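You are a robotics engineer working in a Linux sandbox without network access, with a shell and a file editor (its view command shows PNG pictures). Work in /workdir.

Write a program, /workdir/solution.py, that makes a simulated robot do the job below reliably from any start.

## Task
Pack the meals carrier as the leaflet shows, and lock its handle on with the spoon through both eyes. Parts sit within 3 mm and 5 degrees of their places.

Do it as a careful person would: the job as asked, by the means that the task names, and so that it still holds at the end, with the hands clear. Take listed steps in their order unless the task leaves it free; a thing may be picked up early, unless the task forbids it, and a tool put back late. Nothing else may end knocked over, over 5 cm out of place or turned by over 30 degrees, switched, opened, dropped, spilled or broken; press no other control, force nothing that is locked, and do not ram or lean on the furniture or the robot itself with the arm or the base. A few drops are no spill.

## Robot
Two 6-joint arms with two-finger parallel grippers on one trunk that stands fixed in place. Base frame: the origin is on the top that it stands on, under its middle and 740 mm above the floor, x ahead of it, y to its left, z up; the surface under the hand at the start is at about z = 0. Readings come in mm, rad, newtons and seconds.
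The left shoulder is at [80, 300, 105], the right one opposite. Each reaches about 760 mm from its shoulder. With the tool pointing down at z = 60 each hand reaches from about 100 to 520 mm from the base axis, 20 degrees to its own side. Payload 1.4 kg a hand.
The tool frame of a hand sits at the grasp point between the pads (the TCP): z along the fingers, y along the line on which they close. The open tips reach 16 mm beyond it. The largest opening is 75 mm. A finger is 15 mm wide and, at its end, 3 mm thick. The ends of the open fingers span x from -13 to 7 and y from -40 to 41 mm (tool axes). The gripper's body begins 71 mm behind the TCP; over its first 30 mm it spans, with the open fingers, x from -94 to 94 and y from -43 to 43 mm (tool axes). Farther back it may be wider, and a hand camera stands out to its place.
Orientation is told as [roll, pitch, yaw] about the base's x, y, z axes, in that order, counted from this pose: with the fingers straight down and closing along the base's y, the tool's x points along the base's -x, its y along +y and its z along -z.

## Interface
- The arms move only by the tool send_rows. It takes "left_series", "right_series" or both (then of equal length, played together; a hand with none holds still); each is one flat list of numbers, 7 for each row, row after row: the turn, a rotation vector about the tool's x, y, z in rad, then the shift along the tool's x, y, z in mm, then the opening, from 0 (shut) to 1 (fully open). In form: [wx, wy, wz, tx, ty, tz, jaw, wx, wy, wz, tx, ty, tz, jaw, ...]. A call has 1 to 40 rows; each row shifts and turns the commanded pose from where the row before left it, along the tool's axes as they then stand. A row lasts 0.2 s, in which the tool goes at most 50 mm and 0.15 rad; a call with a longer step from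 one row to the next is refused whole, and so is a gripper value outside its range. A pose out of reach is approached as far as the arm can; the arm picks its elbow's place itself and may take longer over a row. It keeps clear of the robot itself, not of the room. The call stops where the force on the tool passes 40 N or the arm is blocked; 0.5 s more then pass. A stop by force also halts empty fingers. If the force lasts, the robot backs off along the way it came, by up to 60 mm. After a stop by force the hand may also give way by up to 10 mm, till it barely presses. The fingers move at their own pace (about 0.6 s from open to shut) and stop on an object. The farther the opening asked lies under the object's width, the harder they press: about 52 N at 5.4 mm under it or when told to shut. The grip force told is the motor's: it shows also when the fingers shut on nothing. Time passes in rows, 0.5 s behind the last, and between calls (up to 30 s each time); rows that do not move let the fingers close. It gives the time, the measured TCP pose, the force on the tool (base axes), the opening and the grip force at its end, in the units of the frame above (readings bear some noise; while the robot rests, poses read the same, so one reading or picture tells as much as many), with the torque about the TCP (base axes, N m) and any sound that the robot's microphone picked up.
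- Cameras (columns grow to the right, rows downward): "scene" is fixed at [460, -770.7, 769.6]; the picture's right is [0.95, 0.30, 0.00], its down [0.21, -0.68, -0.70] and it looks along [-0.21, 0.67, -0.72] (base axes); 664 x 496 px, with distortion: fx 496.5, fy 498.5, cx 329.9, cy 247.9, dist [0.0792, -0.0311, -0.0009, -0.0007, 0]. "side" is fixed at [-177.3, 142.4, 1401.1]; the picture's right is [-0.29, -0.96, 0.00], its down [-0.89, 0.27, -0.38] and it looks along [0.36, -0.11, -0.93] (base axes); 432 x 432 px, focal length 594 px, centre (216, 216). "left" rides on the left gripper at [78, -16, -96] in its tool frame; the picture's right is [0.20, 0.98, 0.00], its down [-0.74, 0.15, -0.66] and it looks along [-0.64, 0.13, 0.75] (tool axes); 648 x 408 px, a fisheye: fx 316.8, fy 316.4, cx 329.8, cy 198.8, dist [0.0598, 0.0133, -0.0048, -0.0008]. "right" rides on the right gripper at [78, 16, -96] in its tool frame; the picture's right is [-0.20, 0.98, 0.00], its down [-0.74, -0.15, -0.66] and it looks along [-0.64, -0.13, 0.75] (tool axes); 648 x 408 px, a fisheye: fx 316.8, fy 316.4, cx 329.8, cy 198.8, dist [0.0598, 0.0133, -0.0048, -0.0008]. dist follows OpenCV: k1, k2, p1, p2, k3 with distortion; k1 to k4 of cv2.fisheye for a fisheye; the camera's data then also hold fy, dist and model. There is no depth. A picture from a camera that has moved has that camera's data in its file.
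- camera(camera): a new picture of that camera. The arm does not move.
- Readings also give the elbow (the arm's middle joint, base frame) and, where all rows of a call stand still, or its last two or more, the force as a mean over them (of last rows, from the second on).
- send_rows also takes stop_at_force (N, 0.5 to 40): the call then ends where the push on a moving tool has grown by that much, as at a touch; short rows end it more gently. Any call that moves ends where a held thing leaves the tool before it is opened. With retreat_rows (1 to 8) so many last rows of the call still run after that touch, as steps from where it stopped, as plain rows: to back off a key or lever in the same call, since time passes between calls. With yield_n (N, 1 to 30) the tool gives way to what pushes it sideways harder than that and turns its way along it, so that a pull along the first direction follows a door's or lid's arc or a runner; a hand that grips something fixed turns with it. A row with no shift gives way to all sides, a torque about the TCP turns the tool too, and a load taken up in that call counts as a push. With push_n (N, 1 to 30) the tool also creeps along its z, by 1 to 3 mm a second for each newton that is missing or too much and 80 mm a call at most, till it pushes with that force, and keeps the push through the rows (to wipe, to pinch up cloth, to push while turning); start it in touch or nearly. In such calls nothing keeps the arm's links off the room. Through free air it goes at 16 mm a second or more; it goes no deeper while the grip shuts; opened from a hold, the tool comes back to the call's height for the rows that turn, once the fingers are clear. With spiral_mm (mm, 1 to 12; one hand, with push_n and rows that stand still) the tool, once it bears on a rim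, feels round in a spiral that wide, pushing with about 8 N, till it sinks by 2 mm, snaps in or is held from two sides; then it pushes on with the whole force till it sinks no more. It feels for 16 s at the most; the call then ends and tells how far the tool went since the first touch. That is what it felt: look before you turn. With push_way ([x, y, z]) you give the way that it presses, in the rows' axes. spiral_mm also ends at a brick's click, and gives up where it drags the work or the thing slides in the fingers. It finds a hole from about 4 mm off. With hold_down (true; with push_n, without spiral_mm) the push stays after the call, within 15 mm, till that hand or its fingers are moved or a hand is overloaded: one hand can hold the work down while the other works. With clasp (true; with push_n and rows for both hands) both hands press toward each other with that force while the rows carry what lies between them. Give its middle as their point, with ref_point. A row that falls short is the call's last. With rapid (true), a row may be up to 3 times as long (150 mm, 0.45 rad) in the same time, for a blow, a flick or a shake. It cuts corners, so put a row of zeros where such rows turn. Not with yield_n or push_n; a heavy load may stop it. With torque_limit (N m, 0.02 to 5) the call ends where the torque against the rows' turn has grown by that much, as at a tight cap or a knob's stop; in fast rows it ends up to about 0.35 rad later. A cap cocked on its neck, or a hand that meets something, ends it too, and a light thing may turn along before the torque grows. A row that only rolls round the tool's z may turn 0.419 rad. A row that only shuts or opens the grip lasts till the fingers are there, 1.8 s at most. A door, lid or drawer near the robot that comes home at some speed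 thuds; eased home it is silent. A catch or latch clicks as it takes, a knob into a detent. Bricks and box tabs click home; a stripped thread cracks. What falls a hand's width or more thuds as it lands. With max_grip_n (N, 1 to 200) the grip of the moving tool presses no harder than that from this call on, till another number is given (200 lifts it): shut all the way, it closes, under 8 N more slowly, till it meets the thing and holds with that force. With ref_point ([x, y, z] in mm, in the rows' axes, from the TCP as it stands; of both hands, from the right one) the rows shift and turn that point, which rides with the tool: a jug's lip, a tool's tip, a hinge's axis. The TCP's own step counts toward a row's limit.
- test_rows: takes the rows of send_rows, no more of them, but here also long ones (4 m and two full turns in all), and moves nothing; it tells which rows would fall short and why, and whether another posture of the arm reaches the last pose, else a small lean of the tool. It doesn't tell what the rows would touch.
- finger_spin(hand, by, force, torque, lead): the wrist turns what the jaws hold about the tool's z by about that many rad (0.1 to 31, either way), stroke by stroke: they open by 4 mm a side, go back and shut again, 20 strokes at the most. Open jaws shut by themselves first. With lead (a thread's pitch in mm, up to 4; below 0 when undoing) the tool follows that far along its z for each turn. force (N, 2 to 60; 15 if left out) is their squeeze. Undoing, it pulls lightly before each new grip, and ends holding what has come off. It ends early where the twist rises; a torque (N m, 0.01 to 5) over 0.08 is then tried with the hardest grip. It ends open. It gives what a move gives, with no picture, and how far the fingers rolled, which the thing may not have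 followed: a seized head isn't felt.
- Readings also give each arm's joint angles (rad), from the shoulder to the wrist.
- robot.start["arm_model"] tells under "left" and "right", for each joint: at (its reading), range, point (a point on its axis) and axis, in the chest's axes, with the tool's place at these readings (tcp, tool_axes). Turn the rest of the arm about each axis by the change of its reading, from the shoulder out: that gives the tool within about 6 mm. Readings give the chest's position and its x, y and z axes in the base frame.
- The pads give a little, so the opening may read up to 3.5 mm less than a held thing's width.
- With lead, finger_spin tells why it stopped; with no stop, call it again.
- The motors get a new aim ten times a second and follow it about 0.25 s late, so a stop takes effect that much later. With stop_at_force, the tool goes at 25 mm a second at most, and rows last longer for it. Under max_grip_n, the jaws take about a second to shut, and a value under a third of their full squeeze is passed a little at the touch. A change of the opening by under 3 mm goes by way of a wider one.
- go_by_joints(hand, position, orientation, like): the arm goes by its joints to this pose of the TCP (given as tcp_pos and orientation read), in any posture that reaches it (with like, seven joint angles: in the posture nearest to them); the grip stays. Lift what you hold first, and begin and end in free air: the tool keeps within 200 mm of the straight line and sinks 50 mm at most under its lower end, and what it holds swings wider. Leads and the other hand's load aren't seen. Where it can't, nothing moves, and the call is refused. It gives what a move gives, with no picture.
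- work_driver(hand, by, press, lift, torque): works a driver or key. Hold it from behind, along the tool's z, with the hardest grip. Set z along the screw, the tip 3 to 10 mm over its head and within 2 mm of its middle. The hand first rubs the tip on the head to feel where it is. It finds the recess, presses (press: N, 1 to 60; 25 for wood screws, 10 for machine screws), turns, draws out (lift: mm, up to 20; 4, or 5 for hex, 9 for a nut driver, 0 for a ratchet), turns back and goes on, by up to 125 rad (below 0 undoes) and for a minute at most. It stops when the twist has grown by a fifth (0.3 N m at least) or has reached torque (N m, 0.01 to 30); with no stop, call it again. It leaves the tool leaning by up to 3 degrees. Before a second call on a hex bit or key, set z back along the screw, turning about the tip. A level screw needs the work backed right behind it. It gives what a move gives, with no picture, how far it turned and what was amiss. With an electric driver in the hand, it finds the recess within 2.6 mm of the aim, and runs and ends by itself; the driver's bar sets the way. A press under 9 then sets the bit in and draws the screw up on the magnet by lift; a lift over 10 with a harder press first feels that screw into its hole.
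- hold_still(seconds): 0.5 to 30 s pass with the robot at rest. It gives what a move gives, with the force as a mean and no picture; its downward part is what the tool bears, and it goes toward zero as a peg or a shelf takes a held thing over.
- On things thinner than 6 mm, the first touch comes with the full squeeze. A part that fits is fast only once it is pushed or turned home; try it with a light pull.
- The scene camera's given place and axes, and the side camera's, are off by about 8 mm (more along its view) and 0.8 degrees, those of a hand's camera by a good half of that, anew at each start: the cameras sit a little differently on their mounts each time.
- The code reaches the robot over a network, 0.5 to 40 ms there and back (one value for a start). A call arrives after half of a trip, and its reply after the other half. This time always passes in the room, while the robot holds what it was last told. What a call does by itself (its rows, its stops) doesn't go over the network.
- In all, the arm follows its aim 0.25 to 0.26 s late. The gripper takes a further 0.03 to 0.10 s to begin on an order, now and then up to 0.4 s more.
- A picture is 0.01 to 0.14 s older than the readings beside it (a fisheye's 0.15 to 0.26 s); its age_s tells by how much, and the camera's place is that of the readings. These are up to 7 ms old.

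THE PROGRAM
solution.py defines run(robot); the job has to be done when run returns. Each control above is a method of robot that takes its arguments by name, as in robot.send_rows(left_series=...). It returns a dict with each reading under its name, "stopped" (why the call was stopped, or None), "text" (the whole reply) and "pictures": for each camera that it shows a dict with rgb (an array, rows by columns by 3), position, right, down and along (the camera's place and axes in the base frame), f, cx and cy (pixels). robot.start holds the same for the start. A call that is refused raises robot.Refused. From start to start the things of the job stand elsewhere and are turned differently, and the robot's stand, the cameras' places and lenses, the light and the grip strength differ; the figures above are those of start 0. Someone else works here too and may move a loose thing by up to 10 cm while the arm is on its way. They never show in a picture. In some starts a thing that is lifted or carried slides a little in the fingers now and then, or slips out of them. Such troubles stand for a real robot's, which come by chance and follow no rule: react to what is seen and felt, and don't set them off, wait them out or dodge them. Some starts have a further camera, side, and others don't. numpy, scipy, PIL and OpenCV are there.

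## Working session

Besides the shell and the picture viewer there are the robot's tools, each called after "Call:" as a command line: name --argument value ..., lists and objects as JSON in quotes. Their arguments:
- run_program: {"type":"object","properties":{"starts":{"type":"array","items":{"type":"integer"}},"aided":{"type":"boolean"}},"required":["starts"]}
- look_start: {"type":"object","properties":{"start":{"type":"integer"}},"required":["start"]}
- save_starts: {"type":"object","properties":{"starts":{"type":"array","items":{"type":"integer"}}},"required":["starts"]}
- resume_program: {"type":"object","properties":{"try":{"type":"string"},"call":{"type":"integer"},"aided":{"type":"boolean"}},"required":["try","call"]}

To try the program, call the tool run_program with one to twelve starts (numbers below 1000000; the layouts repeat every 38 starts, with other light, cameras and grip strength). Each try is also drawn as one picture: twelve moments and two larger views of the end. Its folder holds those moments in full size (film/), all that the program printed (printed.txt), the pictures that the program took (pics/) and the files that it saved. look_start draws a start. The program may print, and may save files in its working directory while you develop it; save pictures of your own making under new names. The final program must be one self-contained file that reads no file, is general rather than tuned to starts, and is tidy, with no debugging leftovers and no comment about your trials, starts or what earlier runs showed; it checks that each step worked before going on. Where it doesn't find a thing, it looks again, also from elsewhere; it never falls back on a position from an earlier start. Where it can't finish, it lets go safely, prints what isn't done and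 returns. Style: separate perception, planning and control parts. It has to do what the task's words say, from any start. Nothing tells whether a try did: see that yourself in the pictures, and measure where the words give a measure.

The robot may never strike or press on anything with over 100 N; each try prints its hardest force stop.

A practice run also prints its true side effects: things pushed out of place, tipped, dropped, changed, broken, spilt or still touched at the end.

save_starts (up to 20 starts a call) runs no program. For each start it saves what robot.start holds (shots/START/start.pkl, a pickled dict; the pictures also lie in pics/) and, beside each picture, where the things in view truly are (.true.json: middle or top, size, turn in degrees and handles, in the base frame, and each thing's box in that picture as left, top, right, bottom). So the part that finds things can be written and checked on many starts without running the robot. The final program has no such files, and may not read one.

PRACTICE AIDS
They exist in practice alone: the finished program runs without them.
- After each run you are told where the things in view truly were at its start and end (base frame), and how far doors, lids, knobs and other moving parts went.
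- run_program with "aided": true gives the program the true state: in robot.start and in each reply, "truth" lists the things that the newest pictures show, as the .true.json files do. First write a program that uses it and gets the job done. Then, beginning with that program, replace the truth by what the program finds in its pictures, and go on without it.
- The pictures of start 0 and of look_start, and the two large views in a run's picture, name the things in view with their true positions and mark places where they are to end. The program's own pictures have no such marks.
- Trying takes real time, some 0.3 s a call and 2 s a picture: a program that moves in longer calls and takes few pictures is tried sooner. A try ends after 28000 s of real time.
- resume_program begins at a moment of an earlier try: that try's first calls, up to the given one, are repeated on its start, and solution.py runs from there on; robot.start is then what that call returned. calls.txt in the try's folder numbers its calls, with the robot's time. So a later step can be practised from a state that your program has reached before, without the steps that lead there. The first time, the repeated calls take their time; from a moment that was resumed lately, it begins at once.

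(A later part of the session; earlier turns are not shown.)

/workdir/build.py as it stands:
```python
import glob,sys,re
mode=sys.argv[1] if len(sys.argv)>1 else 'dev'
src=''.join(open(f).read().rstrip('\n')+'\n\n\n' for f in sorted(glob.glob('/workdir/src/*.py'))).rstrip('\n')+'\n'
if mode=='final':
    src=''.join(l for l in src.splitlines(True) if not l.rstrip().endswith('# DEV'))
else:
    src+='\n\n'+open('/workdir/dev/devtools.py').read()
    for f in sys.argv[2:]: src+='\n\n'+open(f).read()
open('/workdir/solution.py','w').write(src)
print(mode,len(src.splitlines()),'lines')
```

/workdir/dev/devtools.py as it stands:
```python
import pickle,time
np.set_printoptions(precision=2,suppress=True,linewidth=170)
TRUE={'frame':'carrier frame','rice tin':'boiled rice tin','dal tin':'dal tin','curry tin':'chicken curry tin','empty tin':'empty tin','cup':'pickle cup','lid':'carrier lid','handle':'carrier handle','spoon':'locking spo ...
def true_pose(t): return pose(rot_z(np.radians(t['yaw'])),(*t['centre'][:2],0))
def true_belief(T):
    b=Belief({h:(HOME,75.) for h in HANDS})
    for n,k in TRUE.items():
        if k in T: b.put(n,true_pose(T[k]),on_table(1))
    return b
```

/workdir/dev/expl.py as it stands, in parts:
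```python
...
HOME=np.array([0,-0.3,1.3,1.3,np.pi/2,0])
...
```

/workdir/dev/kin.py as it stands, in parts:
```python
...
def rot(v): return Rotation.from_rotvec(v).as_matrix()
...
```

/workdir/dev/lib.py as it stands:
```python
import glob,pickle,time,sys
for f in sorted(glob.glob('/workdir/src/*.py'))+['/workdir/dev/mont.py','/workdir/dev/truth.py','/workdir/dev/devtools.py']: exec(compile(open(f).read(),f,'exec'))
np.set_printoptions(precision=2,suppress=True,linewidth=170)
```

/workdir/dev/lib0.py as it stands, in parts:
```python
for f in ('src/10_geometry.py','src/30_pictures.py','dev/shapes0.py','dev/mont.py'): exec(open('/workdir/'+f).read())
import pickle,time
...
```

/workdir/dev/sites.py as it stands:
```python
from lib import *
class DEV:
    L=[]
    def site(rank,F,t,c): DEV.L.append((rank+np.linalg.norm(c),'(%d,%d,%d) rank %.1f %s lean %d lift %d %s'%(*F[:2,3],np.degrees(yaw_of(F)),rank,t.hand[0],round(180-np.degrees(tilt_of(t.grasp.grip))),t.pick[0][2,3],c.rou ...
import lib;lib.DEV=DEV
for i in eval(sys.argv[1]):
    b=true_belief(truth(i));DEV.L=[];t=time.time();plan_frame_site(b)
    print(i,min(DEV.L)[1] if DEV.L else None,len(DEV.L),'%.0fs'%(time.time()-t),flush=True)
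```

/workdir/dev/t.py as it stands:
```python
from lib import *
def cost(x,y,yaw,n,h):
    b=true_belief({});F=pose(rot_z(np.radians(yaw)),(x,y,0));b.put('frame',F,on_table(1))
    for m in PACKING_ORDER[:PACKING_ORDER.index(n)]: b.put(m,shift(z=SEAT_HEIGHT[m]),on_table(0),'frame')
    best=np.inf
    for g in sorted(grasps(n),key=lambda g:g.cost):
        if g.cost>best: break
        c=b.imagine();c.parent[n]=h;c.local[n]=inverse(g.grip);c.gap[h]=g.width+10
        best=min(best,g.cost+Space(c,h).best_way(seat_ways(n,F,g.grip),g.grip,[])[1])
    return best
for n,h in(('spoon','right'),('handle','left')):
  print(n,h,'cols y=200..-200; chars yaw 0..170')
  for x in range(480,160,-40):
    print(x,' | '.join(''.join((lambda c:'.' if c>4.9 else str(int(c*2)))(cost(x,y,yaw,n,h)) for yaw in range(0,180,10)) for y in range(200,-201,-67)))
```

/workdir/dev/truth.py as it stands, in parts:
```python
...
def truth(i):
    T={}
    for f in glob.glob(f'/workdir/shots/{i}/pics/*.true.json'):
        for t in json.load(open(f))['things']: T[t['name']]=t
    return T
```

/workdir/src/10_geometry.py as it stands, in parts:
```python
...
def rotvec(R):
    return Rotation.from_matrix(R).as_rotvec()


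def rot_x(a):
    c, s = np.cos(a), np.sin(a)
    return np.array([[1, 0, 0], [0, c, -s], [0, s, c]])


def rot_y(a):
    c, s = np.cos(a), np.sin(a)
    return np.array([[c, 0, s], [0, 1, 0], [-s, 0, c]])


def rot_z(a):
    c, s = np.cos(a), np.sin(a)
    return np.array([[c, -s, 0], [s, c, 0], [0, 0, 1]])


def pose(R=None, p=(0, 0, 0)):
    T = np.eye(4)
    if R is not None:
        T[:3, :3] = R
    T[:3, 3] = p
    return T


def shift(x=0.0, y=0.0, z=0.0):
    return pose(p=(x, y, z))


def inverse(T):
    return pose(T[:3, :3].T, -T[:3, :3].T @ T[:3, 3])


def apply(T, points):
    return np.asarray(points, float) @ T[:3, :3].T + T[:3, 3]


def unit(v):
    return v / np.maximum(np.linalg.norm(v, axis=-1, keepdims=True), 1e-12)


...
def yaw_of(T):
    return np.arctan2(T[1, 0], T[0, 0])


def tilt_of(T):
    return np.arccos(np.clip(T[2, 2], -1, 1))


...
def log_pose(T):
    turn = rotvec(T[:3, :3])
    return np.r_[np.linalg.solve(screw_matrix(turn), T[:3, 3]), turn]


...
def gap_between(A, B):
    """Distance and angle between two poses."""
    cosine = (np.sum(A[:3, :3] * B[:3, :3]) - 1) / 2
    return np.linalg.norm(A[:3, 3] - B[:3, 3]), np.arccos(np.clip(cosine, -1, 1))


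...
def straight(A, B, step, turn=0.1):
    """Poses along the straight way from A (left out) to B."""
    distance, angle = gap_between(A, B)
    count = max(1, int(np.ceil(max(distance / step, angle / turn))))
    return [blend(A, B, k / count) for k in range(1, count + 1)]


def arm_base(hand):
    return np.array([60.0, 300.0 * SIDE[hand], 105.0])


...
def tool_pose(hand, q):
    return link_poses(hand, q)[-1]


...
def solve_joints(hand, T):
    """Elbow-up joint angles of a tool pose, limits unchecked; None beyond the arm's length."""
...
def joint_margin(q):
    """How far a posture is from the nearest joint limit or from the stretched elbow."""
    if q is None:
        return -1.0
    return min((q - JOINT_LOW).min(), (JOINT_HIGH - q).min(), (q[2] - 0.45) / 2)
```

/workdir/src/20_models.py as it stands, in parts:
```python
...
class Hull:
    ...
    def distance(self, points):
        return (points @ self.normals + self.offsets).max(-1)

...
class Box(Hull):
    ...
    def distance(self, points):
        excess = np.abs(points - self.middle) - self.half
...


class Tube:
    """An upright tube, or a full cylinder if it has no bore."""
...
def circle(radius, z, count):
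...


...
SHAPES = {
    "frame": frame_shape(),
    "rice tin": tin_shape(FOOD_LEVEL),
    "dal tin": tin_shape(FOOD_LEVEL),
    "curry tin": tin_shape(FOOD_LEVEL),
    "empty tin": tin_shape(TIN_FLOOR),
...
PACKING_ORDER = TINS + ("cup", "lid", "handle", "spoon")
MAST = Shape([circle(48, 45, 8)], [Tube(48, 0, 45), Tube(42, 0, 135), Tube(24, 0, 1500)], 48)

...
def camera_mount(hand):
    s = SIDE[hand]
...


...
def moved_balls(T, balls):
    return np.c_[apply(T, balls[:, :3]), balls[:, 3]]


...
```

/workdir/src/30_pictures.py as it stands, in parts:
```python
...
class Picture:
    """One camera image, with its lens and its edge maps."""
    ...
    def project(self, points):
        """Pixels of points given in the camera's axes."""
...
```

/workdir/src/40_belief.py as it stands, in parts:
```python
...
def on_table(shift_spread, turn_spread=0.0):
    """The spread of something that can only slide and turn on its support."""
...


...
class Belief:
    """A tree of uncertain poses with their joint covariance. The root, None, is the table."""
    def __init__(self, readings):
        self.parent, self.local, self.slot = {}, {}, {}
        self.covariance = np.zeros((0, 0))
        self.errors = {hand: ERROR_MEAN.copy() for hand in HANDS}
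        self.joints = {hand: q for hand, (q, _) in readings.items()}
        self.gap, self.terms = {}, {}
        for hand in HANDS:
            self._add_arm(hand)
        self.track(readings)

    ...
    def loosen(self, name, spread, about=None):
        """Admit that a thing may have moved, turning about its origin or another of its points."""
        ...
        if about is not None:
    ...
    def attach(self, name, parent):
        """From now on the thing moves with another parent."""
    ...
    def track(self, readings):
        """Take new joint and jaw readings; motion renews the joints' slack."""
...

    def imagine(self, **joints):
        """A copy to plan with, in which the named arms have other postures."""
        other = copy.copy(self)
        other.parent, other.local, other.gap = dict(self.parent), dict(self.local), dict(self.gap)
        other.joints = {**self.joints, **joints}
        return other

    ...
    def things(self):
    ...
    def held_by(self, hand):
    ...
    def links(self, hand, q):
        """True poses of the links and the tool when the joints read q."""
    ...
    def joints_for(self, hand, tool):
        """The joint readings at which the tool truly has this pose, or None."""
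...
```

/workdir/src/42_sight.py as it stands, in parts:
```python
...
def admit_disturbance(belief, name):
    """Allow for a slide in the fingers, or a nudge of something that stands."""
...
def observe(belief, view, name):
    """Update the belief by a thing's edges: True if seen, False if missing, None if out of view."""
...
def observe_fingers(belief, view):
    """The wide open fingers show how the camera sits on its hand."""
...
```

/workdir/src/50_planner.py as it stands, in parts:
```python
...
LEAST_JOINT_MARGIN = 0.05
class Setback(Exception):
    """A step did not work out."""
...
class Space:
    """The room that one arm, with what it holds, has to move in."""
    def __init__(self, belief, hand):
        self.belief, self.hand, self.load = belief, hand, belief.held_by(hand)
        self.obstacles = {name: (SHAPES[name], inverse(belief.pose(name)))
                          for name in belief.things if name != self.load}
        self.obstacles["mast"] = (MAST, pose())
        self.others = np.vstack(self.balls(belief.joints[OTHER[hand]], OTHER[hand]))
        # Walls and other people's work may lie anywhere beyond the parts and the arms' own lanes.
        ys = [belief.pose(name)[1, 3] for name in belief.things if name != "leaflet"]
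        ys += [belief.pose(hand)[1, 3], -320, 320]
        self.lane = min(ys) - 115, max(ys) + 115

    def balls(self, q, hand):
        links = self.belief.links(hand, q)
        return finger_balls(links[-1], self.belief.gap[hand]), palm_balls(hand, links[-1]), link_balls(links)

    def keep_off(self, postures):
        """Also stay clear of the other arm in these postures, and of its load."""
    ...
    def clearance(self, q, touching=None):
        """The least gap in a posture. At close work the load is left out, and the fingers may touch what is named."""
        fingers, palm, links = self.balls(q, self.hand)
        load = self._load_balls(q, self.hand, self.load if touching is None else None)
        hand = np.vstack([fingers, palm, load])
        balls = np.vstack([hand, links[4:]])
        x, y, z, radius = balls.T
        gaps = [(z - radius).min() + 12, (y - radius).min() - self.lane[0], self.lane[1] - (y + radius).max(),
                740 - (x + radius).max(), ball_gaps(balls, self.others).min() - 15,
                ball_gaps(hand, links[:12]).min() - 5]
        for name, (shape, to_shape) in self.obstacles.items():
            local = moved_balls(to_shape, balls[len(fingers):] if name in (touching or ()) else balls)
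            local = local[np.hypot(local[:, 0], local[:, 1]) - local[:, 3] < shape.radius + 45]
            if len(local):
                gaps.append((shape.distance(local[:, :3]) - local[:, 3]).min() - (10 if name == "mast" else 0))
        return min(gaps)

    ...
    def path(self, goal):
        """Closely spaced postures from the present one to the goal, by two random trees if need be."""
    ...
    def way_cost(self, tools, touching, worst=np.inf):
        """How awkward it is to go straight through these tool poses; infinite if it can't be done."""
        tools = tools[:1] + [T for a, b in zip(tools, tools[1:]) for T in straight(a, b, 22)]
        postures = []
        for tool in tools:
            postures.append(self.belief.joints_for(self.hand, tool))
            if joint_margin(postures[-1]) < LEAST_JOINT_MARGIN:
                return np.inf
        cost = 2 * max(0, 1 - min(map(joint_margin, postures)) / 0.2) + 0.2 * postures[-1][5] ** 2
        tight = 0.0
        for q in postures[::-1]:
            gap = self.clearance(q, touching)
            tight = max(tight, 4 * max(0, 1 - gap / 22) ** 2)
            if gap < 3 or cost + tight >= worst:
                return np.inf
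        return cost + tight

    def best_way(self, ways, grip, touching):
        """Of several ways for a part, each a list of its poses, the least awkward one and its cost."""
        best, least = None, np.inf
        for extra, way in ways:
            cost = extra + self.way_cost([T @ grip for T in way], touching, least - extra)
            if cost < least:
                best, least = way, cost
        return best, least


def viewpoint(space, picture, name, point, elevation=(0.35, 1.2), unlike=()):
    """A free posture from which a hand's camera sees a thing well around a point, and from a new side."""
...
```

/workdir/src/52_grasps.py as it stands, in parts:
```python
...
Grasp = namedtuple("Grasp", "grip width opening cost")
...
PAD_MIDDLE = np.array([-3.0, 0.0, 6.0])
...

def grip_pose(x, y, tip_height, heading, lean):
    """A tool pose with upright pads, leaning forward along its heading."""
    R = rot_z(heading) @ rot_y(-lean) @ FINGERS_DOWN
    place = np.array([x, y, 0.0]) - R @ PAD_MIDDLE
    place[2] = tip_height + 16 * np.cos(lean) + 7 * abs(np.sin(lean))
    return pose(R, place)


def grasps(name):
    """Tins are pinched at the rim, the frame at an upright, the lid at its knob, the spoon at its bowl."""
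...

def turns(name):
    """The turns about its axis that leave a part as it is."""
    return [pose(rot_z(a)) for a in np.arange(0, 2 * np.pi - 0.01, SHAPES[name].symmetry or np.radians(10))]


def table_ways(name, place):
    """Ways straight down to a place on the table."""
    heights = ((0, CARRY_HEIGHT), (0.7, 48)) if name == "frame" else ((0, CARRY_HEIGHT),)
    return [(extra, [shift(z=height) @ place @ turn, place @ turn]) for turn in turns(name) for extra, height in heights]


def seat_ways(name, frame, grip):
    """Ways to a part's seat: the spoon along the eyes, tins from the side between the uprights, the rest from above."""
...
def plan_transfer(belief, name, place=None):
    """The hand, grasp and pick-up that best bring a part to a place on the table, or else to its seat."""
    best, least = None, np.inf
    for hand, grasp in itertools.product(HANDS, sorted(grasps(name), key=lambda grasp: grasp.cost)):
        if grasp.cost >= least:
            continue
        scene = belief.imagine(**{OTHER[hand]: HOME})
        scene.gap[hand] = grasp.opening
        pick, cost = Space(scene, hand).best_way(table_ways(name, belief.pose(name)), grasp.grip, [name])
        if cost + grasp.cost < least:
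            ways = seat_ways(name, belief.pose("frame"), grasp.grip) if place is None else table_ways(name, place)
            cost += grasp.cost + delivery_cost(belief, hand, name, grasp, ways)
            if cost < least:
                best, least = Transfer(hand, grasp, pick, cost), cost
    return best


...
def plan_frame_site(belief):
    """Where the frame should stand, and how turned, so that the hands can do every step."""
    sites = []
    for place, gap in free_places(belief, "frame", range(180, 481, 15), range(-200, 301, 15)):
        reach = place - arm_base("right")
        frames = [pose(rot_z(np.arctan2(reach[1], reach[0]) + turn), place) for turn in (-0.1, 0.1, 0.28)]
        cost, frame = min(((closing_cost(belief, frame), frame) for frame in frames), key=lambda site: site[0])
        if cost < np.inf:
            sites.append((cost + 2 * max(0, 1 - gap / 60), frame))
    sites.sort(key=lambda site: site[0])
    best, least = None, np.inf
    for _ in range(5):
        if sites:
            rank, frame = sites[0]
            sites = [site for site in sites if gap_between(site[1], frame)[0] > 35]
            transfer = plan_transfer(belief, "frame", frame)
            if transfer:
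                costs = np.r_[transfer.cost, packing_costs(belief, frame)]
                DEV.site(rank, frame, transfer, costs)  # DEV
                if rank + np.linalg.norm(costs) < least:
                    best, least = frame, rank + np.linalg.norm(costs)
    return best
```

```bash
cd /workdir && python - <<'E'
s=open('src/52_grasps.py').read()
a=s.index('def grip_pose');b=s.index('def turns')
s=s[:a]+'''def grip_pose(x, y, tip_height, heading, lean, bank):
    """A tool pose that leans forward along its heading and banks to its side."""
    upright = rot_y(-lean) @ FINGERS_DOWN
    height = tip_height + 16 * np.cos(lean) + 7 * abs(np.sin(lean)) + (upright @ PAD_MIDDLE)[2]
    return pose(rot_z(heading) @ rot_x(bank) @ upright, (x, y, height)) @ shift(*-PAD_MIDDLE)


def grasp_family(spots, width, opening, leans=range(4, 53, 8), banks=(0,), lean_cost=4.0, bank_cost=1.0):
    angles = np.radians(list(itertools.product(leans, banks)))
    family = [Grasp(grip_pose(*spot, lean, bank), width, opening, lean_cost * (lean - 0.33) ** 2 + bank_cost * bank**2)
              for spot in spots for lean, bank in angles]
    return sorted(family, key=lambda grasp: grasp.cost)


# Tins are pinched at the rim, the frame at an upright, the lid at its knob, the spoon at its bowl.
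GRASPS = {
    **dict.fromkeys(TINS, grasp_family([(0, y, 28, 0) for y in (50.8, -50.8)], 3, 30)),
    "frame": grasp_family([(58.6, 0, 186, side * np.pi / 2) for side in (1, -1)], 3, 34,
                          leans=range(-50, 81, 10), lean_cost=0.5),
    "cup": grasp_family([(0, 0, 11, 0)], 47.6, 70),
    "lid": grasp_family([(0, 0, 10, 0)], 36, 60),
    "handle": grasp_family([(0, 0, 39, np.pi / 2)], 16, 44, banks=range(-36, 37, 12)),
    "spoon": grasp_family([(SPOON_BOWL, 0, 14, np.pi)], 29, 52, banks=range(-14, 15, 7), bank_cost=12),
}


'''+s[b:]
s=s.replace("sorted(grasps(name), key=lambda grasp: grasp.cost)","GRASPS[name]")
open('src/52_grasps.py','w').write(s)
E
cd dev && export OMP_NUM_THREADS=1 OPENBLAS_NUM_THREADS=1 && sed -i 's/sorted(grasps(n),key=lambda g:g.cost)/GRASPS[n]/; s/range(480,160,-40)/range(440,130,-40)/' t.py && cat >> t.py <<'E'
print('pick costs by lean (bank 0)')
for i in range(38):
    b=true_belief(truth(i));o=[]
    for n,h in(('spoon','right'),('handle','left')):
        b.gap[h]=GRASPS[n][0].opening;S=Space(b,h)
        for lane in(S.lane,(-999,999)):
            S.lane=lane
            o.append(''.join((lambda c:'.' if c>4.9 else str(int(c*2)))(S.best_way(table_ways(n,b.pose(n)),grip_pose(*((83,0,14,np.pi) if n=='spoon' else (0,0,39,np.pi/2)),np.radians(l),0),[n])[1]) for l in range(4,53,8)))
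    print(i,*o,end=' || ' if i%3<2 else '\n')
E
python t.py
```

```text
spoon right cols y=200..-200; chars yaw 0..170
440 ..311111236....... | 42500000126....... | 1.00000012........ | 7000000013.......2 | 11100017.......533 | 231013........4322
400 ..4.1101124....... | .3.00000013....... | 4.100000014....... | .2110001124......5 | 24420124.......44. | ..3335........43.3
360 ....20000126...... | .7.30000002....... | 8.500000012....... | .42541111235....5. | 36..8434.......4.. | ..............5..5
320 .....0000012...... | ....00000013...... | ...123100123...... | .64..73223345...9. | 4..............6.. | ..................
280 .....0000012...... | ....20000012...... | ...37.5111234..... | ..5....943334..... | .................. | ..................
240 ......0000013..... | .....31100113..... | ........322345.... | ..........4445.... | .................. | ..................
200 ......3000012..... | ......34101124.... | .........333345... | ...........444.... | .................. | ..................
160 .......1000013.... | ......5.6201235... | ..........53334... | ............44.... | .................. | ..................
handle left cols y=200..-200; chars yaw 0..170
440 110000000000001111 | 100000000000011111 | 111111111111111111 | 111112111111112211 | 2222332222225...32 | 3335.533346......4
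400 110000000000001111 | 100000000000011111 | 000000000000111111 | 111111111111111111 | 111222211112344211 | 23334332234....632
360 110000000000011111 | 100000000000111111 | 000000000000111111 | 001111110011111111 | 111111111111111111 | 222332222236..5222
320 110000000000011111 | 000000000000111111 | 000000000001111110 | 000000000011111110 | 111111111111111111 | 122222111224.42211
280 111110110110111111 | 000000000001111111 | 000000000001111110 | 000000000011111100 | 111111100111111100 | 112211111112311111
240 222121111111112331 | 211111001011112231 | 000000000011111100 | 000000000111111100 | 000000000111111000 | 111111111111111111
200 333222221111344..4 | 32211111111134.543 | 000000000111233110 | 000000000111111000 | 000000001111111000 | 111111111111111111
160 .....4.3334....... | 555332112354....76 | 211111101116664322 | 000000011121111000 | 000000122221110000 | 111111111111111111
pick costs by lean (bank 0)
0 23..... 23..... 000003. 000003. || 1 0000001 0000001 000005. 000005. || 2 0000123 0000111 ..535.. ..535..
3 11234.. 11234.. 0000004 0000004 || 4 0000... 0000... .311000 .311000 || 5 00015.. 00015.. .000004 .000004
6 3...... 123.... ..00355 ..00355 || 7 23..... 23..... ....... ....... || 8 1124... 1124... .100005 .100005
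9 0000000 0000000 000005. 000005. || 10 4...... 4...... ..10000 ..10000 || 11 ....... ....... .000002 .000002
12 ....... ....... 1000004 1000004 || 13 2...... 2...... .0000.. .0000.. || 14 124.... 124.... 0000004 0000004
15 2100011 2100011 000005. 000005. || 16 .210001 .210001 2000001 2000001 || 17 2000000 2000000 0000000 0000000
18 333.... 333.... .100000 .100000 || 19 0000001 0000001 000003. 000003. || 20 00014.. 00014.. .000014 .000014
21 0000255 0000255 2000005 2000005 || 22 3...... 3...... 100003. 100003. || 23 ....... ....... .....10 .....10
24 ....... 124.... 200005. 200005. || 25 0001... 0001... 2000004 2000004 || 26 1000001 1000001 .210000 .210000
27 1100112 1100112 .222113 .222113 || 28 ....... 334.... .00004. .00004. || 29 5...... 234.... .100000 .100000
30 12..... 12..... .100000 .100000 || 31 ....... ....... 4200000 4200000 || 32 000014. 000014. 1100011 1100011
33 26..... 223.... ......3 ......3 || 34 ....... 4...... 1000000 1000000 || 35 123.... 123.... ....... .......
36 ....... 1113... 0000034 0000034 || 37 11245.. 11245.. .000000 .000000 || 
```

```bash
cd /workdir && python - <<'E'
s=open('src/50_planner.py').read()
a=s.index("        # Walls and other");b=s.index("    def balls")
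s=s[:a]+"\n"+s[b:]
s=s.replace("self.lane[","self.belief.lane[")
open('src/50_planner.py','w').write(s)
s=open('src/40_belief.py').read()
s=s.replace("""        self.gap, self.terms = {}, {}
""","""        self.gap, self.terms = {}, {}
        self.lane = (-425, 425)  # walls and other people's work may lie beyond these y
""")
s=s.replace('''    def imagine(''','''    def widen_lane(self):
        """The work place reaches about an arm's length to each side of the parts' middle."""
        ys = np.array([self.pose(name)[1, 3] for name in ("frame",) + PACKING_ORDER])
        self.lane = (min(self.lane[0], ys.mean() - 560, ys.min() - 80), max(self.lane[1], ys.mean() + 540, ys.max() + 80))

    def imagine(''')
open('src/40_belief.py','w').write(s)
s=open('src/52_grasps.py').read()
s=s.replace('''    return [(extra, [shift(z=height) @ place @ turn, place @ turn]) for turn in turns(name) for extra, height in heights]''',
'''    options = [(0, turn) for turn in turns(name)]
    if name == "spoon":
        options += [(4 * abs(askew), pose(rot_z(askew), (SPOON_BOWL, 0, 0)) @ shift(-SPOON_BOWL))
                    for askew in (-0.12, 0.12, -0.24, 0.24, -0.36, 0.36)]
    return [(cost + extra, [shift(z=height) @ place @ turn, place @ turn])
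            for cost, turn in options for extra, height in heights]''')
s=s.replace("(-0.1, 0.1, 0.28)","(-0.15, 0.1, 0.35, 0.7)")
open('src/52_grasps.py','w').write(s)
s=open('dev/devtools.py').read()
s=s.replace("    return b\n","    if T: b.widen_lane()\n    return b\n")
open('dev/devtools.py','w').write(s)
E
cd dev; export OMP_NUM_THREADS=1 OPENBLAS_NUM_THREADS=1; python -m cProfile -s tottime sites.py "[0,1]" | head -32
```

```text
0 (360,-35,47) rank 1.3 l lean 60 lift 78 [0.5 1.  0.5 1.1 0.1 1.7 0.6 0.8 2.6] 5 86s
1 None 0 11s
         106119572 function calls (105779253 primitive calls) in 97.370 seconds

   Ordered by: internal time

   ncalls  tottime  percall  cumtime  percall filename:lineno(function)
   968611    7.751    0.000   10.926    0.000 _index_tricks_impl.py:344(__getitem__)
   575426    7.440    0.000   15.127    0.000 numeric.py:2373(isclose)
   575426    7.295    0.000   30.796    0.000 10_geometry.py:29(rotvec)
  3899316    5.696    0.000    5.696    0.000 {method 'reduce' of 'numpy.ufunc' objects}
   575422    3.773    0.000   38.636    0.000 10_geometry.py:115(blend)
  1152511    3.743    0.000    4.208    0.000 10_geometry.py:64(apply)
   183949    3.610    0.000    7.168    0.000 10_geometry.py:159(solve_joints)
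  2574163    3.450    0.000    4.771    0.000 _twodim_base_impl.py:176(eye)
    46259    2.939    0.000   31.048    0.001 50_planner.py:46(clearance)
    92518    2.685    0.000    2.685    0.000 {built-in method scipy.spatial._distance_pybind.cdist_euclidean}
  5423189    2.377    0.000    2.377    0.000 {built-in method numpy.array}
  2301704    2.178    0.000    6.174    0.000 fromnumeric.py:89(_wrapreduction_any_all)
  1998725    2.099    0.000    5.748    0.000 10_geometry.py:48(pose)
   575426    1.840    0.000    1.840    0.000 {Rodrigues}
   241378    1.724    0.000    3.994    0.000 20_models.py:30(distance)
   575426    1.368    0.000    2.999    0.000 _linalg.py:2380(det)
   124987    1.351    0.000    1.351    0.000 20_models.py:41(distance)
   968498    1.165    0.000   15.740    0.000 20_models.py:220(moved_balls)
   349907    1.132    0.000    2.131    0.000 10_geometry.py:60(inverse)
  9062065    1.118    0.000    1.118    0.000 {built-in method builtins.isinstance}
    83609    1.022    0.000    4.310    0.000 10_geometry.py:131(link_poses)
   363963    0.999    0.000    1.868    0.000 _linalg.py:2623(norm)
  1726278    0.956    0.000    5.902    0.000 fromnumeric.py:2589(all)
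   461271    0.929    0.000    1.413    0.000 10_geometry.py:43(rot_z)
    92518    0.888    0.000    4.715    0.000 50_planner.py:14(ball_gaps)
```

```bash
cd /workdir && python - <<'E'
s=open('src/10_geometry.py').read()
s=s.replace("return Rotation.from_matrix(R).as_rotvec()","return cv2.Rodrigues(np.ascontiguousarray(R, float))[0].ravel()")
open('src/10_geometry.py','w').write(s)
s=open('src/20_models.py').read()
s=s.replace("return np.c_[apply(T, balls[:, :3]), balls[:, 3]]","return np.concatenate([apply(T, balls[:, :3]), balls[:, 3:]], axis=1)")
open('src/20_models.py','w').write(s)
s=open('src/50_planner.py').read()
s=s.replace('''        self.obstacles = {name: (SHAPES[name], inverse(belief.pose(name)))
                          for name in belief.things if name != self.load}
        self.obstacles["mast"] = (MAST, pose())
''','''        things = [(name, SHAPES[name], belief.pose(name)) for name in belief.things if name != self.load]
        things.append(("mast", MAST, pose()))
        self.obstacles = [(name, shape, inverse(T)) for name, shape, T in things]
        self.footprints = np.array([(*T[:2, 3], shape.radius) for _, shape, T in things])
''')
a=s.index("        for name, (shape, to_shape) in self.obstacles.items():");b=s.index("        return min(gaps)")
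s=s[:a]+'''        near = cdist(self.footprints[:, :2], balls[:, :2]) - radius < self.footprints[:, 2:] + 35
        for k in np.flatnonzero(near.any(1)):
            name, shape, to_shape = self.obstacles[k]
            near[k, :len(fingers)] &= name not in (touching or ())
            gaps.append((shape.distance(apply(to_shape, balls[near[k], :3])) - radius[near[k]]).min(initial=99))
'''+s[b:]
a=s.index("        tools = tools[:1] +");b=s.index("    def best_way")
s=s[:a]+'''        between = (T for a, b in zip(tools, tools[1:]) for T in straight(a, b, 26)[:-1])
        cramp = tight = 0.0
        for batch in (tools, between):
            postures = []
            for tool in batch:
                q = self.belief.joints_for(self.hand, tool)
                if joint_margin(q) < LEAST_JOINT_MARGIN:
                    return np.inf
                cramp = max(cramp, 2 * max(0, 1 - joint_margin(q) / 0.2) + 0.2 * q[5] ** 2)
                postures.append(q)
            for q in postures[::-1]:
                gap = self.clearance(q, touching) if cramp + tight < worst else 0
                if gap < 3:
                    return np.inf
                tight = max(tight, 4 * max(0, 1 - gap / 22) ** 2)
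        return cramp + tight

'''+s[b:]
open('src/50_planner.py','w').write(s)
s=open('src/20_models.py').read()
s=s.replace("[Tube(48, 0, 45), Tube(42, 0, 135), Tube(24, 0, 1500)], 48)","[Tube(54, 0, 140), Tube(34, 0, 1500)], 54)")
open('src/20_models.py','w').write(s)
E
cd dev; export OMP_NUM_THREADS=1 OPENBLAS_NUM_THREADS=1; timeout 560 python sites.py "range(19)" > o1 & timeout 560 python sites.py "range(19,38)" > o2; wait; cat o1 o2
```

```text
0 (360,-35,47) rank 1.3 l lean 60 lift 78 [0.5 1.  0.5 1.1 0.1 1.7 0.6 0.8 2.6] 5 24s
1 None 0 3s
2 (255,100,69) rank 0.5 l lean 60 lift 78 [0.5 2.  0.8 1.1 0.4 2.5 0.4 5.1 0.6] 4 21s
3 (390,-65,26) rank 1.6 l lean 50 lift 78 [0.2 0.3 0.3 0.9 0.1 1.9 0.8 1.  2.8] 5 22s
4 None 0 17s
5 None 0 18s
6 (285,70,64) rank 0.6 l lean 40 lift 78 [0.1 1.9 0.3 1.1 0.2 3.1 0.4 1.3 1. ] 5 27s
7 None 0 10s
8 (270,205,73) rank 1.6 l lean 40 lift 78 [0.1 0.9 2.2 1.9 2.8 2.3 0.5 0.8 1.6] 5 19s
9 None 0 11s
10 (315,85,62) rank 1.1 l lean 60 lift 78 [0.5 1.  0.8 1.5 0.3 2.3 0.4 1.  3.6] 5 17s
11 (255,55,66) rank 2.1 l lean 40 lift 78 [0.1 1.2 0.3 0.8 0.1 2.8 0.4 0.3 3.4] 4 13s
12 (435,-35,26) rank 2.0 l lean 50 lift 78 [0.3 0.9 0.9 0.8 0.1 3.9 1.3 1.  5. ] 5 27s
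13 (345,40,55) rank 2.0 l lean 60 lift 78 [0.3 0.9 0.3 1.  0.1 2.3 0.4 0.6 2.2] 5 20s
14 (255,40,65) rank 1.6 l lean 50 lift 78 [0.4 1.3 0.4 0.9 0.1 1.5 0.4 0.3 2.3] 5 22s
15 (240,175,89) rank 0.8 r lean 80 lift 78 [5.5 1.3 0.9 0.6 0.4 2.9 0.9 0.5 0.6] 1 13s
16 (405,220,47) rank 1.1 l lean 40 lift 78 [0.1 1.2 0.9 0.8 0.1 2.4 0.4 0.4 1.2] 5 24s
17 (255,160,87) rank 0.8 l lean 50 lift 78 [0.2 1.7 0.7 0.8 0.1 2.4 0.4 0.7 0.5] 5 23s
18 (285,40,62) rank 2.1 l lean 40 lift 78 [0.1 1.1 0.3 0.9 0.1 2.1 0.4 0.3 1.3] 5 18s
19 (255,160,87) rank 0.8 l lean 50 lift 78 [0.8 1.6 1.2 0.8 0.1 2.9 0.4 0.6 0.5] 5 18s
20 (315,10,56) rank 1.8 l lean 50 lift 78 [0.3 1.  0.4 0.9 0.1 2.4 0.4 0.4 1.2] 5 16s
21 None 0 11s
22 None 0 22s
23 (420,145,42) rank 1.0 l lean 50 lift 78 [0.2 1.2 0.9 1.  2.6 2.5 0.4 1.9 5.3] 5 19s
24 None 0 10s
25 (285,25,61) rank 1.4 l lean 40 lift 78 [0.1 1.2 0.3 0.9 0.1 6.5 0.4 0.3 1.2] 5 20s
26 (315,10,56) rank 1.6 l lean 40 lift 78 [0.1 1.  0.3 1.1 0.1 2.1 0.4 1.  1. ] 5 21s
27 (300,40,60) rank 1.2 l lean 40 lift 78 [0.1 1.  0.3 0.9 0.1 3.1 0.4 0.4 0.9] 5 18s
28 (360,220,51) rank 1.5 l lean 40 lift 78 [0.1 1.8 1.1 1.  3.4 2.4 0.4 0.3 2.3] 5 16s
29 (270,145,70) rank 1.8 l lean 40 lift 78 [0.1 1.2 1.2 1.3 0.7 3.3 0.4 1.  1.1] 5 18s
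30 (405,115,55) rank 0.5 l lean 60 lift 78 [0.4 1.4 1.4 1.1 2.4 2.5 0.4 0.5 1.7] 5 18s
31 None 0 23s
32 None 0 16s
33 (405,175,45) rank 0.7 l lean 40 lift 78 [0.1 1.3 0.9 1.  2.6 2.4 0.4 1.2 1.9] 5 18s
34 (435,55,34) rank 2.0 l lean 50 lift 78 [ 0.3  1.4  0.8  0.9  0.2  2.4  0.6  0.9 10. ] 4 15s
35 (300,100,50) rank 1.9 l lean 40 lift 78 [0.1 1.1 1.  1.4 0.3 2.4 0.4 1.3 1.2] 5 18s
36 (405,-20,30) rank 1.9 l lean 50 lift 78 [0.3 0.9 0.8 1.1 0.3 2.3 0.8 1.7 2.7] 5 23s
37 (300,85,49) rank 0.5 l lean 40 lift 78 [0.1 1.4 0.8 1.2 0.1 2.6 0.4 0.4 0.5] 5 25s
```

```bash
cd /workdir && cat > src/60_control.py <<'E'
# =============================================================================
# Control: one arm
# =============================================================================

FAST, STEADY, GENTLE = 45.0, 18.0, 4.0  # mm a row
ROWS_PER_CALL = 40


def read_arms(reply):
    """Joint angles and jaw opening of both arms. The angles are taken from the tool's pose, which reads finer."""
    readings = {}
    for hand in HANDS:
        R = Rotation.from_euler("xyz", reply[hand + "_orientation"]).as_matrix() @ FINGERS_DOWN
        q = solve_joints(hand, pose(R, reply[hand + "_tcp_pos"]))
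        if q is None:
            q = np.delete(reply[hand + "_joint angles"], 2)
        readings[hand] = q, reply[hand + "_finger_gap"]
    return readings


class Arm:
    """Sends an arm along postures and keeps the belief up with its readings."""

    def __init__(self, robot, belief, hand):
        self.robot, self.belief, self.hand = robot, belief, hand
        self.aim = belief.joints[hand]  # the posture last commanded
        self.aim_known = False
        self.trim = np.zeros(6)  # what is commanded on top of a posture, against friction and sag
        self.opening = FULL_GAP

    @property
    def tool(self):
        return self.belief.pose(self.hand)

    def _take(self, reply):
        self.belief.track(read_arms(reply))
        DEV.reply(self, reply)  # DEV
        trouble = reply["stopped"] or next((key for key in reply if "out of reach" in key), None)
        if trouble:
            self.aim, self.aim_known, self.trim = self.belief.joints[self.hand], False, np.zeros(6)
            raise Setback(f"the {self.hand} arm stopped: {trouble}")

    def _send(self, aims, **options):
        for first in range(0, len(aims), ROWS_PER_CALL):
            series = []
            for aim in aims[first:first + ROWS_PER_CALL]:
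                step = inverse(tool_pose(self.hand, self.aim)) @ tool_pose(self.hand, aim)
                series += [*Rotation.from_matrix(step[:3, :3]).as_rotvec(), *step[:3, 3], self.opening / FULL_GAP]
                self.aim = aim
            self._take(self.robot.send_rows(**{self.hand + "_series": [float(v) for v in series]}, **options))

    def anchor(self):
        """Rows are relative: set the commanded pose outright if a stop has left it unknown."""
        if not self.aim_known:
            T = tool_pose(self.hand, self.aim)
            angles = Rotation.from_matrix(T[:3, :3] @ FINGERS_DOWN).as_euler("xyz")
            try:
                self._take(self.robot.go_by_joints(hand=self.hand, position=T[:3, 3].tolist(), orientation=angles.tolist(),
                                                   like=np.insert(self.aim, 2, 0).tolist()))
            except self.robot.Refused:
                return
            self.aim_known = True
            self.rest(2)

    def rest(self, rows):
        self._send([self.aim] * rows)

    def follow(self, postures, pace=FAST, rest=2):
        """Go through closely spaced postures, easing in and out."""
        aims = np.array([self.aim] + [q + self.trim for q in postures])
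        tools = [tool_pose(self.hand, aim) for aim in aims]
        steps = np.array([gap_between(a, b) for a, b in zip(tools, tools[1:])])
        progress = np.r_[0, np.cumsum((steps / (pace, pace * 0.003)).max(1) + 1e-9)]
        for count in itertools.count(1):
            speeds = np.minimum(1, np.minimum(np.arange(count) + 1, count - np.arange(count)) / 3)
            if speeds.sum() >= progress[-1]:
                break
        marks = np.cumsum(speeds) / speeds.sum() * progress[-1]
        rows = np.array([np.interp(marks, progress, joint) for joint in aims.T]).T
        self._send(list(rows) + [aims[-1]] * rest)

    def _posture(self, tool):
        q = self.belief.joints_for(self.hand, tool)
        if joint_margin(q) < 0:
            raise Setback(f"the {self.hand} arm can't reach that far")
        return q

    def glide(self, tools, pace=STEADY, rest=2):
        """Go straight through true tool poses."""
        tools = [self.belief.links(self.hand, self.aim - self.trim)[-1]] + list(tools)
        self.follow([self._posture(T) for a, b in zip(tools, tools[1:]) for T in straight(a, b, 6)], pace, rest)

    def settle(self, tool, point=(0, 0, 0), tolerance=0.5):
        """Trim the command until a point that rides with the tool is where it should be. For free air only."""
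        wanted = self._posture(tool)
        for _ in range(7):
            miss = np.linalg.norm(apply(self.tool, point) - apply(tool, point))
            DEV.settle(self, wanted, miss)  # DEV
            if miss < tolerance and gap_between(self.tool, tool)[1] < 0.015:
                break
            self.trim = np.clip(self.aim - self.belief.joints[self.hand], -0.08, 0.08)
            self.follow([wanted], STEADY, rest=1)
        self.trim = self.aim - wanted

    def set_opening(self, gap, **options):
        self.opening = float(np.clip(gap, 0, FULL_GAP))
        self._send([self.aim] * 3, **options)
        return self.belief.gap[self.hand]
E
cat > src/70_job.py <<'E'
# =============================================================================
# The job
# =============================================================================

SURVEY = np.array([HOME, (1.04, -0.43, 1.69, 1.42, 2.09, -1.95), (0.27, -0.2, 1.42, 1.43, 1.3, 1.32),
                   (-0.21, -0.27, 1.51, 1.39, 0.67, 1.46), (-0.22, -0.57, 1.52, 1.42, 1.44, 1.94),
                   (0.06, -0.63, 1.34, 1.41, 1.89, 1.51)])


class Packer:
    def __init__(self, robot):
        self.robot = robot
        self.belief = Belief(read_arms(robot.start))
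        self.arms = {hand: Arm(robot, self.belief, hand) for hand in HANDS}
        self.latest = {}

    # ---- looking ----

    def snap(self, hand):
        picture = Picture(self.robot.camera(camera=hand)["pictures"][hand])
        self.latest[hand] = View(hand, picture, self.belief.readings)
        return self.latest[hand]

    def look(self, hand, *names):
        """Take a picture and tell whether it shows all of these things where they are believed to be."""
        view = self.snap(hand)
        return all([observe(self.belief, view, name) for name in names])

    def survey(self):
        views = []
        for hand in HANDS:
            self.rise(hand)
        for hand, arm in self.arms.items():
            for q in SURVEY:
                arm.follow(np.linspace(arm.aim, q, 40)[1:])
                arm.anchor()
                views.append(self.snap(hand))
            arm.follow(np.linspace(arm.aim, HOME, 40)[1:])
        map_table(self.belief, views)
        self.belief.widen_lane()

    # ---- moving ----

    def rise(self, hand):
        """Lift a hand above everything, the gripper's body going straight up while it leans outward."""
        arm, body = self.arms[hand], shift(-20, 0, -90)
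        start = arm.tool @ body
        axis = unit(np.cross(start[:3, 3] - arm_base(hand), UP))
        lean = 0.55 - (np.pi - tilt_of(start))
        arm.glide([pose(rot(t * lean * axis) @ start[:3, :3], start[:3, 3] + t * (365 - start[2, 3]) * UP) @ inverse(body)
                   for t in np.linspace(0.2, 1, 5)], FAST, rest=0)

    def travel(self, hand, q):
        arm = self.arms[hand]
        if np.abs(q - self.belief.joints[hand]).max() > 0.02:
            arm.trim = np.zeros(6)
            arm.follow(Space(self.belief, hand).path(q))
        arm.anchor()

    def reach(self, hand, tool):
        self.travel(hand, self.belief.joints_for(hand, tool))

    def tool_for(self, name, T):
        """The tool's pose at which the part in its fingers has this pose."""
        return T @ inverse(self.belief.local[name])

    def carry(self, name, poses, pace=STEADY, rest=2):
        self.arms[self.belief.parent[name]].glide([self.tool_for(name, T) for T in poses], pace, rest)

    def poise(self, name, T, point=(0, 0, 0), tolerance=0.5):
        self.carry(name, [T])
        self.arms[self.belief.parent[name]].settle(self.tool_for(name, T), apply(self.belief.local[name], point), tolerance)

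    # ---- picking ----

    def pick(self, name, place=None):
        belief = self.belief
        for _ in range(4):
            transfer = plan_transfer(belief, name, place)
            if transfer is None:
                raise Setback(f"no hand can bring the {name} there")
            hand, grasp, arm = transfer.hand, transfer.grasp, self.arms[transfer.hand]
            planned = belief.pose(name)
            above, grip = (inverse(planned) @ T @ grasp.grip for T in transfer.pick)
            self.travel(OTHER[hand], HOME)
            arm.opening = FULL_GAP
            self.reach(hand, planned @ above)
            if not self.look(hand, name):
                self.refind(name)
            elif gap_between(planned, belief.pose(name))[0] < 12:
                break
        else:
            raise Setback(f"the {name} is not where it was seen")
        arm.set_opening(grasp.opening)
        arm.glide([belief.pose(name) @ shift(z=38) @ grip])
        arm.settle(belief.pose(name) @ shift(z=38) @ grip, tolerance=2)
        arm.glide([belief.pose(name) @ shift(z=3) @ grip])
        self.look(hand, name)
        arm.glide([belief.pose(name) @ grip])
        arm.settle(belief.pose(name) @ grip, tolerance=0.8)
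        arm.set_opening(grasp.width + 7)
        gap = arm.set_opening(0)
        print(name, hand, "gap", gap)  # DEV
        belief.attach(name, hand)
        admit_disturbance(belief, name)
        arm.glide([shift(z=(above - grip)[2, 3]) @ arm.tool])
        if not self.look(hand, name):
            raise Setback(f"the {name} is not in the fingers")
        return transfer

    def let_go(self, name, grasp, parent):
        arm = self.arms[self.belief.parent[name]]
        self.belief.attach(name, parent)
        arm.set_opening(grasp.width + 10)
        self.belief.loosen(name, (2, 2, 3, 0.04, 0.04, 0.03))

    def set_down(self, name, place, grasp):
        belief, hand = self.belief, self.belief.parent[name]
        way, _ = Space(belief, hand).best_way(table_ways(name, place), inverse(belief.local[name]), [])
        self.reach(hand, self.tool_for(name, way[0]))
        self.poise(name, shift(z=12) @ way[-1], tolerance=1.5)
        self.look(hand, name)
        self.carry(name, [shift(z=-2) @ way[-1]], GENTLE)
        self.let_go(name, grasp, None)
        T = belief.pose(name)
        belief.put(name, pose(rot_z(yaw_of(T)), (*T[:2, 3], 0)), on_table(4, 0.04))
        self.arms[hand].set_opening(grasp.opening)
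        self.arms[hand].glide([shift(z=way[0][2, 3]) @ self.arms[hand].tool])
        self.look(hand, name)

    def watch(self, name, way):
        """Bring the free hand's camera to where it sees the part's seat."""
        belief, hand = self.belief, self.belief.parent[name]
        postures = [belief.joints_for(hand, self.tool_for(name, T)) for T in way]
        scene = belief.imagine(**{hand: postures[-1]})
        space = Space(scene, OTHER[hand])
        space.keep_off(postures + [belief.joints[hand]])
        point = belief.pose("frame")[:3, 3] + (SEAT_HEIGHT[name] + 25) * UP
        self.travel(OTHER[hand], viewpoint(space, self.latest[hand].picture, name, point,
                                           unlike=[scene.pose(hand + " camera")[:3, 3]]))

    def pack(self, name):
        belief = self.belief
        transfer = self.pick(name)
        hand, arm = transfer.hand, self.arms[transfer.hand]
        grip = inverse(belief.local[name])
        way, _ = Space(belief, hand).best_way(seat_ways(name, belief.pose("frame"), grip), grip, ["empty tin"] if name == "cup" else [])
        if way is None:
            raise Setback("no way")
        stops = [inverse(belief.pose("frame")) @ T for T in way]
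        self.reach(hand, self.tool_for(name, way[0]))
        self.watch(name, way)

        def both():
            for eye in (hand, OTHER[hand]):
                self.look(eye, name, "frame")

        def at(T):
            return belief.pose("frame") @ T

        belief.loosen(name, (0.5, 0.5, 0.5, 0.01, 0.01, 0.005))
        belief.loosen("frame", on_table(1, 0.01))
        both()
        self.poise(name, at(stops[0]), tolerance=1)
        seat = stops[-1]
        if name == "spoon":
            tip = (SPOON_TIP, 0, SPOON_TOP)
            for x in (STRAP_OUTSIDE + 5, -STRAP_INSIDE + 8):
                T = seat @ shift(x - SPOON_TIP - SPOON_SEAT)
                self.poise(name, at(T), tip)
                both()
                self.poise(name, at(T), tip)
                self.carry(name, [at(T @ shift(-24))], GENTLE, rest=0)
            self.poise(name, at(seat))
        elif name == "handle":
            T = shift(z=STRAP_TOP + 3 - SEAT_HEIGHT[name]) @ seat
            self.poise(name, at(T))
            both()
            self.poise(name, at(T))
            self.carry(name, [at(shift(z=-1) @ seat)], GENTLE)
        else:
            self.carry(name, [at(T) for T in stops[1:-1]] + [at(shift(z=12) @ seat)])
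            both()
            self.poise(name, at(shift(z=9) @ seat))
            self.carry(name, [at(shift(z=-1) @ seat)], GENTLE)
        belief.loosen(name, (0.5, 0.5, 0.5, 0.01, 0.01, 0.005))
        belief.loosen("frame", on_table(1, 0.01))
        both()
        self.let_go(name, transfer.grasp, "frame")
        arm.glide([shift(z=28) @ arm.tool])
        both()
        DEV.seated(self, name)  # DEV


def run(robot):
    packer = Packer(robot)
    packer.survey()
    site = plan_frame_site(packer.belief)
    transfer = packer.pick("frame", site)
    packer.set_down("frame", site, transfer.grasp)
    for name in PACKING_ORDER:
        packer.pack(name)
    for hand in HANDS:
        packer.travel(hand, HOME)
E
cat >> dev/devtools.py <<'E'
import os,traceback
def ps(T): return '[%.1f %.1f %.1f | %.1f %.1f y%.1f]'%(*T[:3,3],*np.degrees(T[:2,2]),np.degrees(yaw_of(T)))
class DEV:
    truth={};n=0;t=0;ims={};log=[];quiet=False;sl=[];save=True;calls=0
    def site(rank,F,t,c): print('site (%d,%d,%d) rank %.1f %s %s'%(*F[:2,3],np.degrees(yaw_of(F)),rank,t.hand[0],c.round(1)))
    def reply(arm,r):
        DEV.t=r['t'];DEV.log.append((r['t'],arm.hand,arm.aim.copy(),arm.belief.joints[arm.hand].copy(),r[arm.hand+'_force'],r[arm.hand+'_finger_gap'],arm.belief.held_by(arm.hand)))
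        ex={k:v for k,v in r.items() if k not in DEV.keys and 'mean' not in k}
        if ex or r['stopped']: print('  REPLY t=%.1f'%r['t'],r['stopped'],ex)
    def settle(arm,w,miss): DEV.sl.append('%.1f'%miss)
    def fit(b,v,n,f):
        if DEV.quiet: return
        if DEV.sl: print('   settle',*DEV.sl);DEV.sl=[]
        k=getattr(v.picture,'k',-1)
        if not f.count: print('   #%d %s %s nofit'%(k,v.hand[0],n));return
        d=log_pose(inverse(f.expected)@f.pose);T=b.pose(v.hand+' camera')@f.pose
        rel=ps(inverse(b.pose('frame'))@T) if n!='frame' and 'frame' in b.parent and np.linalg.norm((T-b.pose('frame'))[:2,3])<(200 if n=='spoon' else 30) else 'W'+ps(T)
        print('   #%d %s %-9s n%d sup %.2f z%.1f d %.1f/%.1f'%(k,v.hand[0],n,f.count,f.support,f.surprise,np.linalg.norm(d[:3]),np.degrees(np.linalg.norm(d[3:]))),rel)
        if not hasattr(v.picture,'im'): v.picture.im=cv2.resize(v.picture.rgb,None,fx=2,fy=2,interpolation=cv2.INTER_CUBIC)
        for p,h in zip(v.picture.project(apply(f.pose,f.dbg[0])),f.dbg[-1]): cv2.circle(v.picture.im,tuple(np.rint(p*2+.5).astype(int).tolist()),1,(255,255,0) if h>.5 else (255,0,255),-1)
        if DEV.save: cv2.imwrite('v%03d.jpg'%k,v.picture.im[...,::-1])
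    def seated(p,n):
        t,f=DEV.truth.get(TRUE[n]),DEV.truth.get(TRUE['frame'])
        print('SEATED',n,'t=%.0f'%DEV.t,ps(p.belief.local[n]),t and ('true',apply(inverse(true_pose(f)),t['centre']).round(1),t.get('tilt'),t.get('foot_top_z'),f['centre'],f['yaw']))
class Spy:
    def __init__(s,r): s.r=r;s.start=r.start;s.Refused=r.Refused
    def __getattr__(s,k):
        def f(**a):
            DEV.calls+=1;o=getattr(s.r,k)(**a)
            for t in o.get('truth') or []: DEV.truth[t['name']]=t
            if k=='camera': DEV.pic=o['pictures'][a['camera']]
            return o
        return f
if 'Packer' in globals():
    _snap=Packer.snap
    def snap(s,h):
        v=_snap(s,h);v.picture.k=DEV.n
        pickle.dump(dict(hand=h,pic=DEV.pic,readings=v.readings,belief=s.belief.__dict__,truth=DEV.truth,t=DEV.t),open('s%03d.pkl'%DEV.n,'wb'));DEV.n+=1
        return v
    Packer.snap=snap
    _run=run
    def run(robot):
        DEV.keys=set(robot.start)|{'stopped','text','truth','pictures'}
        for t in robot.start.get('truth') or []: DEV.truth[t['name']]=t
        t0=time.time()
        try: _run(Spy(robot))
        except Exception: print(traceback.format_exc()[-900:])
        pickle.dump(DEV.log,open('log.pkl','wb'));print('END t=%.0f real %.0f cpu %.0f pics %d calls %d'%(DEV.t,time.time()-t0,time.process_time(),DEV.n,DEV.calls))
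E
cat > dev/aided.py <<'E'
def map_table(b,views):
    now=b.readings
    for n,k in TRUE.items(): b.put(n,true_pose(DEV.truth[k]),on_table(4,.03 if SHAPES[n].symmetry else 0))
    for v in views:
        b.track(v.readings);observe_fingers(b,v)
        for n in ('dal tin','curry tin','rice tin','empty tin','leaflet','frame','lid','cup','handle','rest','spoon'): observe(b,v,n)
    b.track(now)
    for h in HANDS: print(h,(b.errors[h][:6]*1000).round(),log_pose(inverse(camera_mount(h))@b.local[h+' camera'])*[1,1,1,1e3,1e3,1e3])
    for n,k in TRUE.items(): print(n,ps(inverse(true_pose(DEV.truth[k]))@b.pose(n)))
def refind(s,n):
    s.robot.camera(camera='scene');print('refind',n,DEV.truth[TRUE[n]]['centre']);s.belief.put(n,true_pose(DEV.truth[TRUE[n]]),on_table(4,.03 if SHAPES[n].symmetry else 0))
Packer.refind=refind
E
python build.py dev dev/aided.py
```

```text
dev 1605 lines
```

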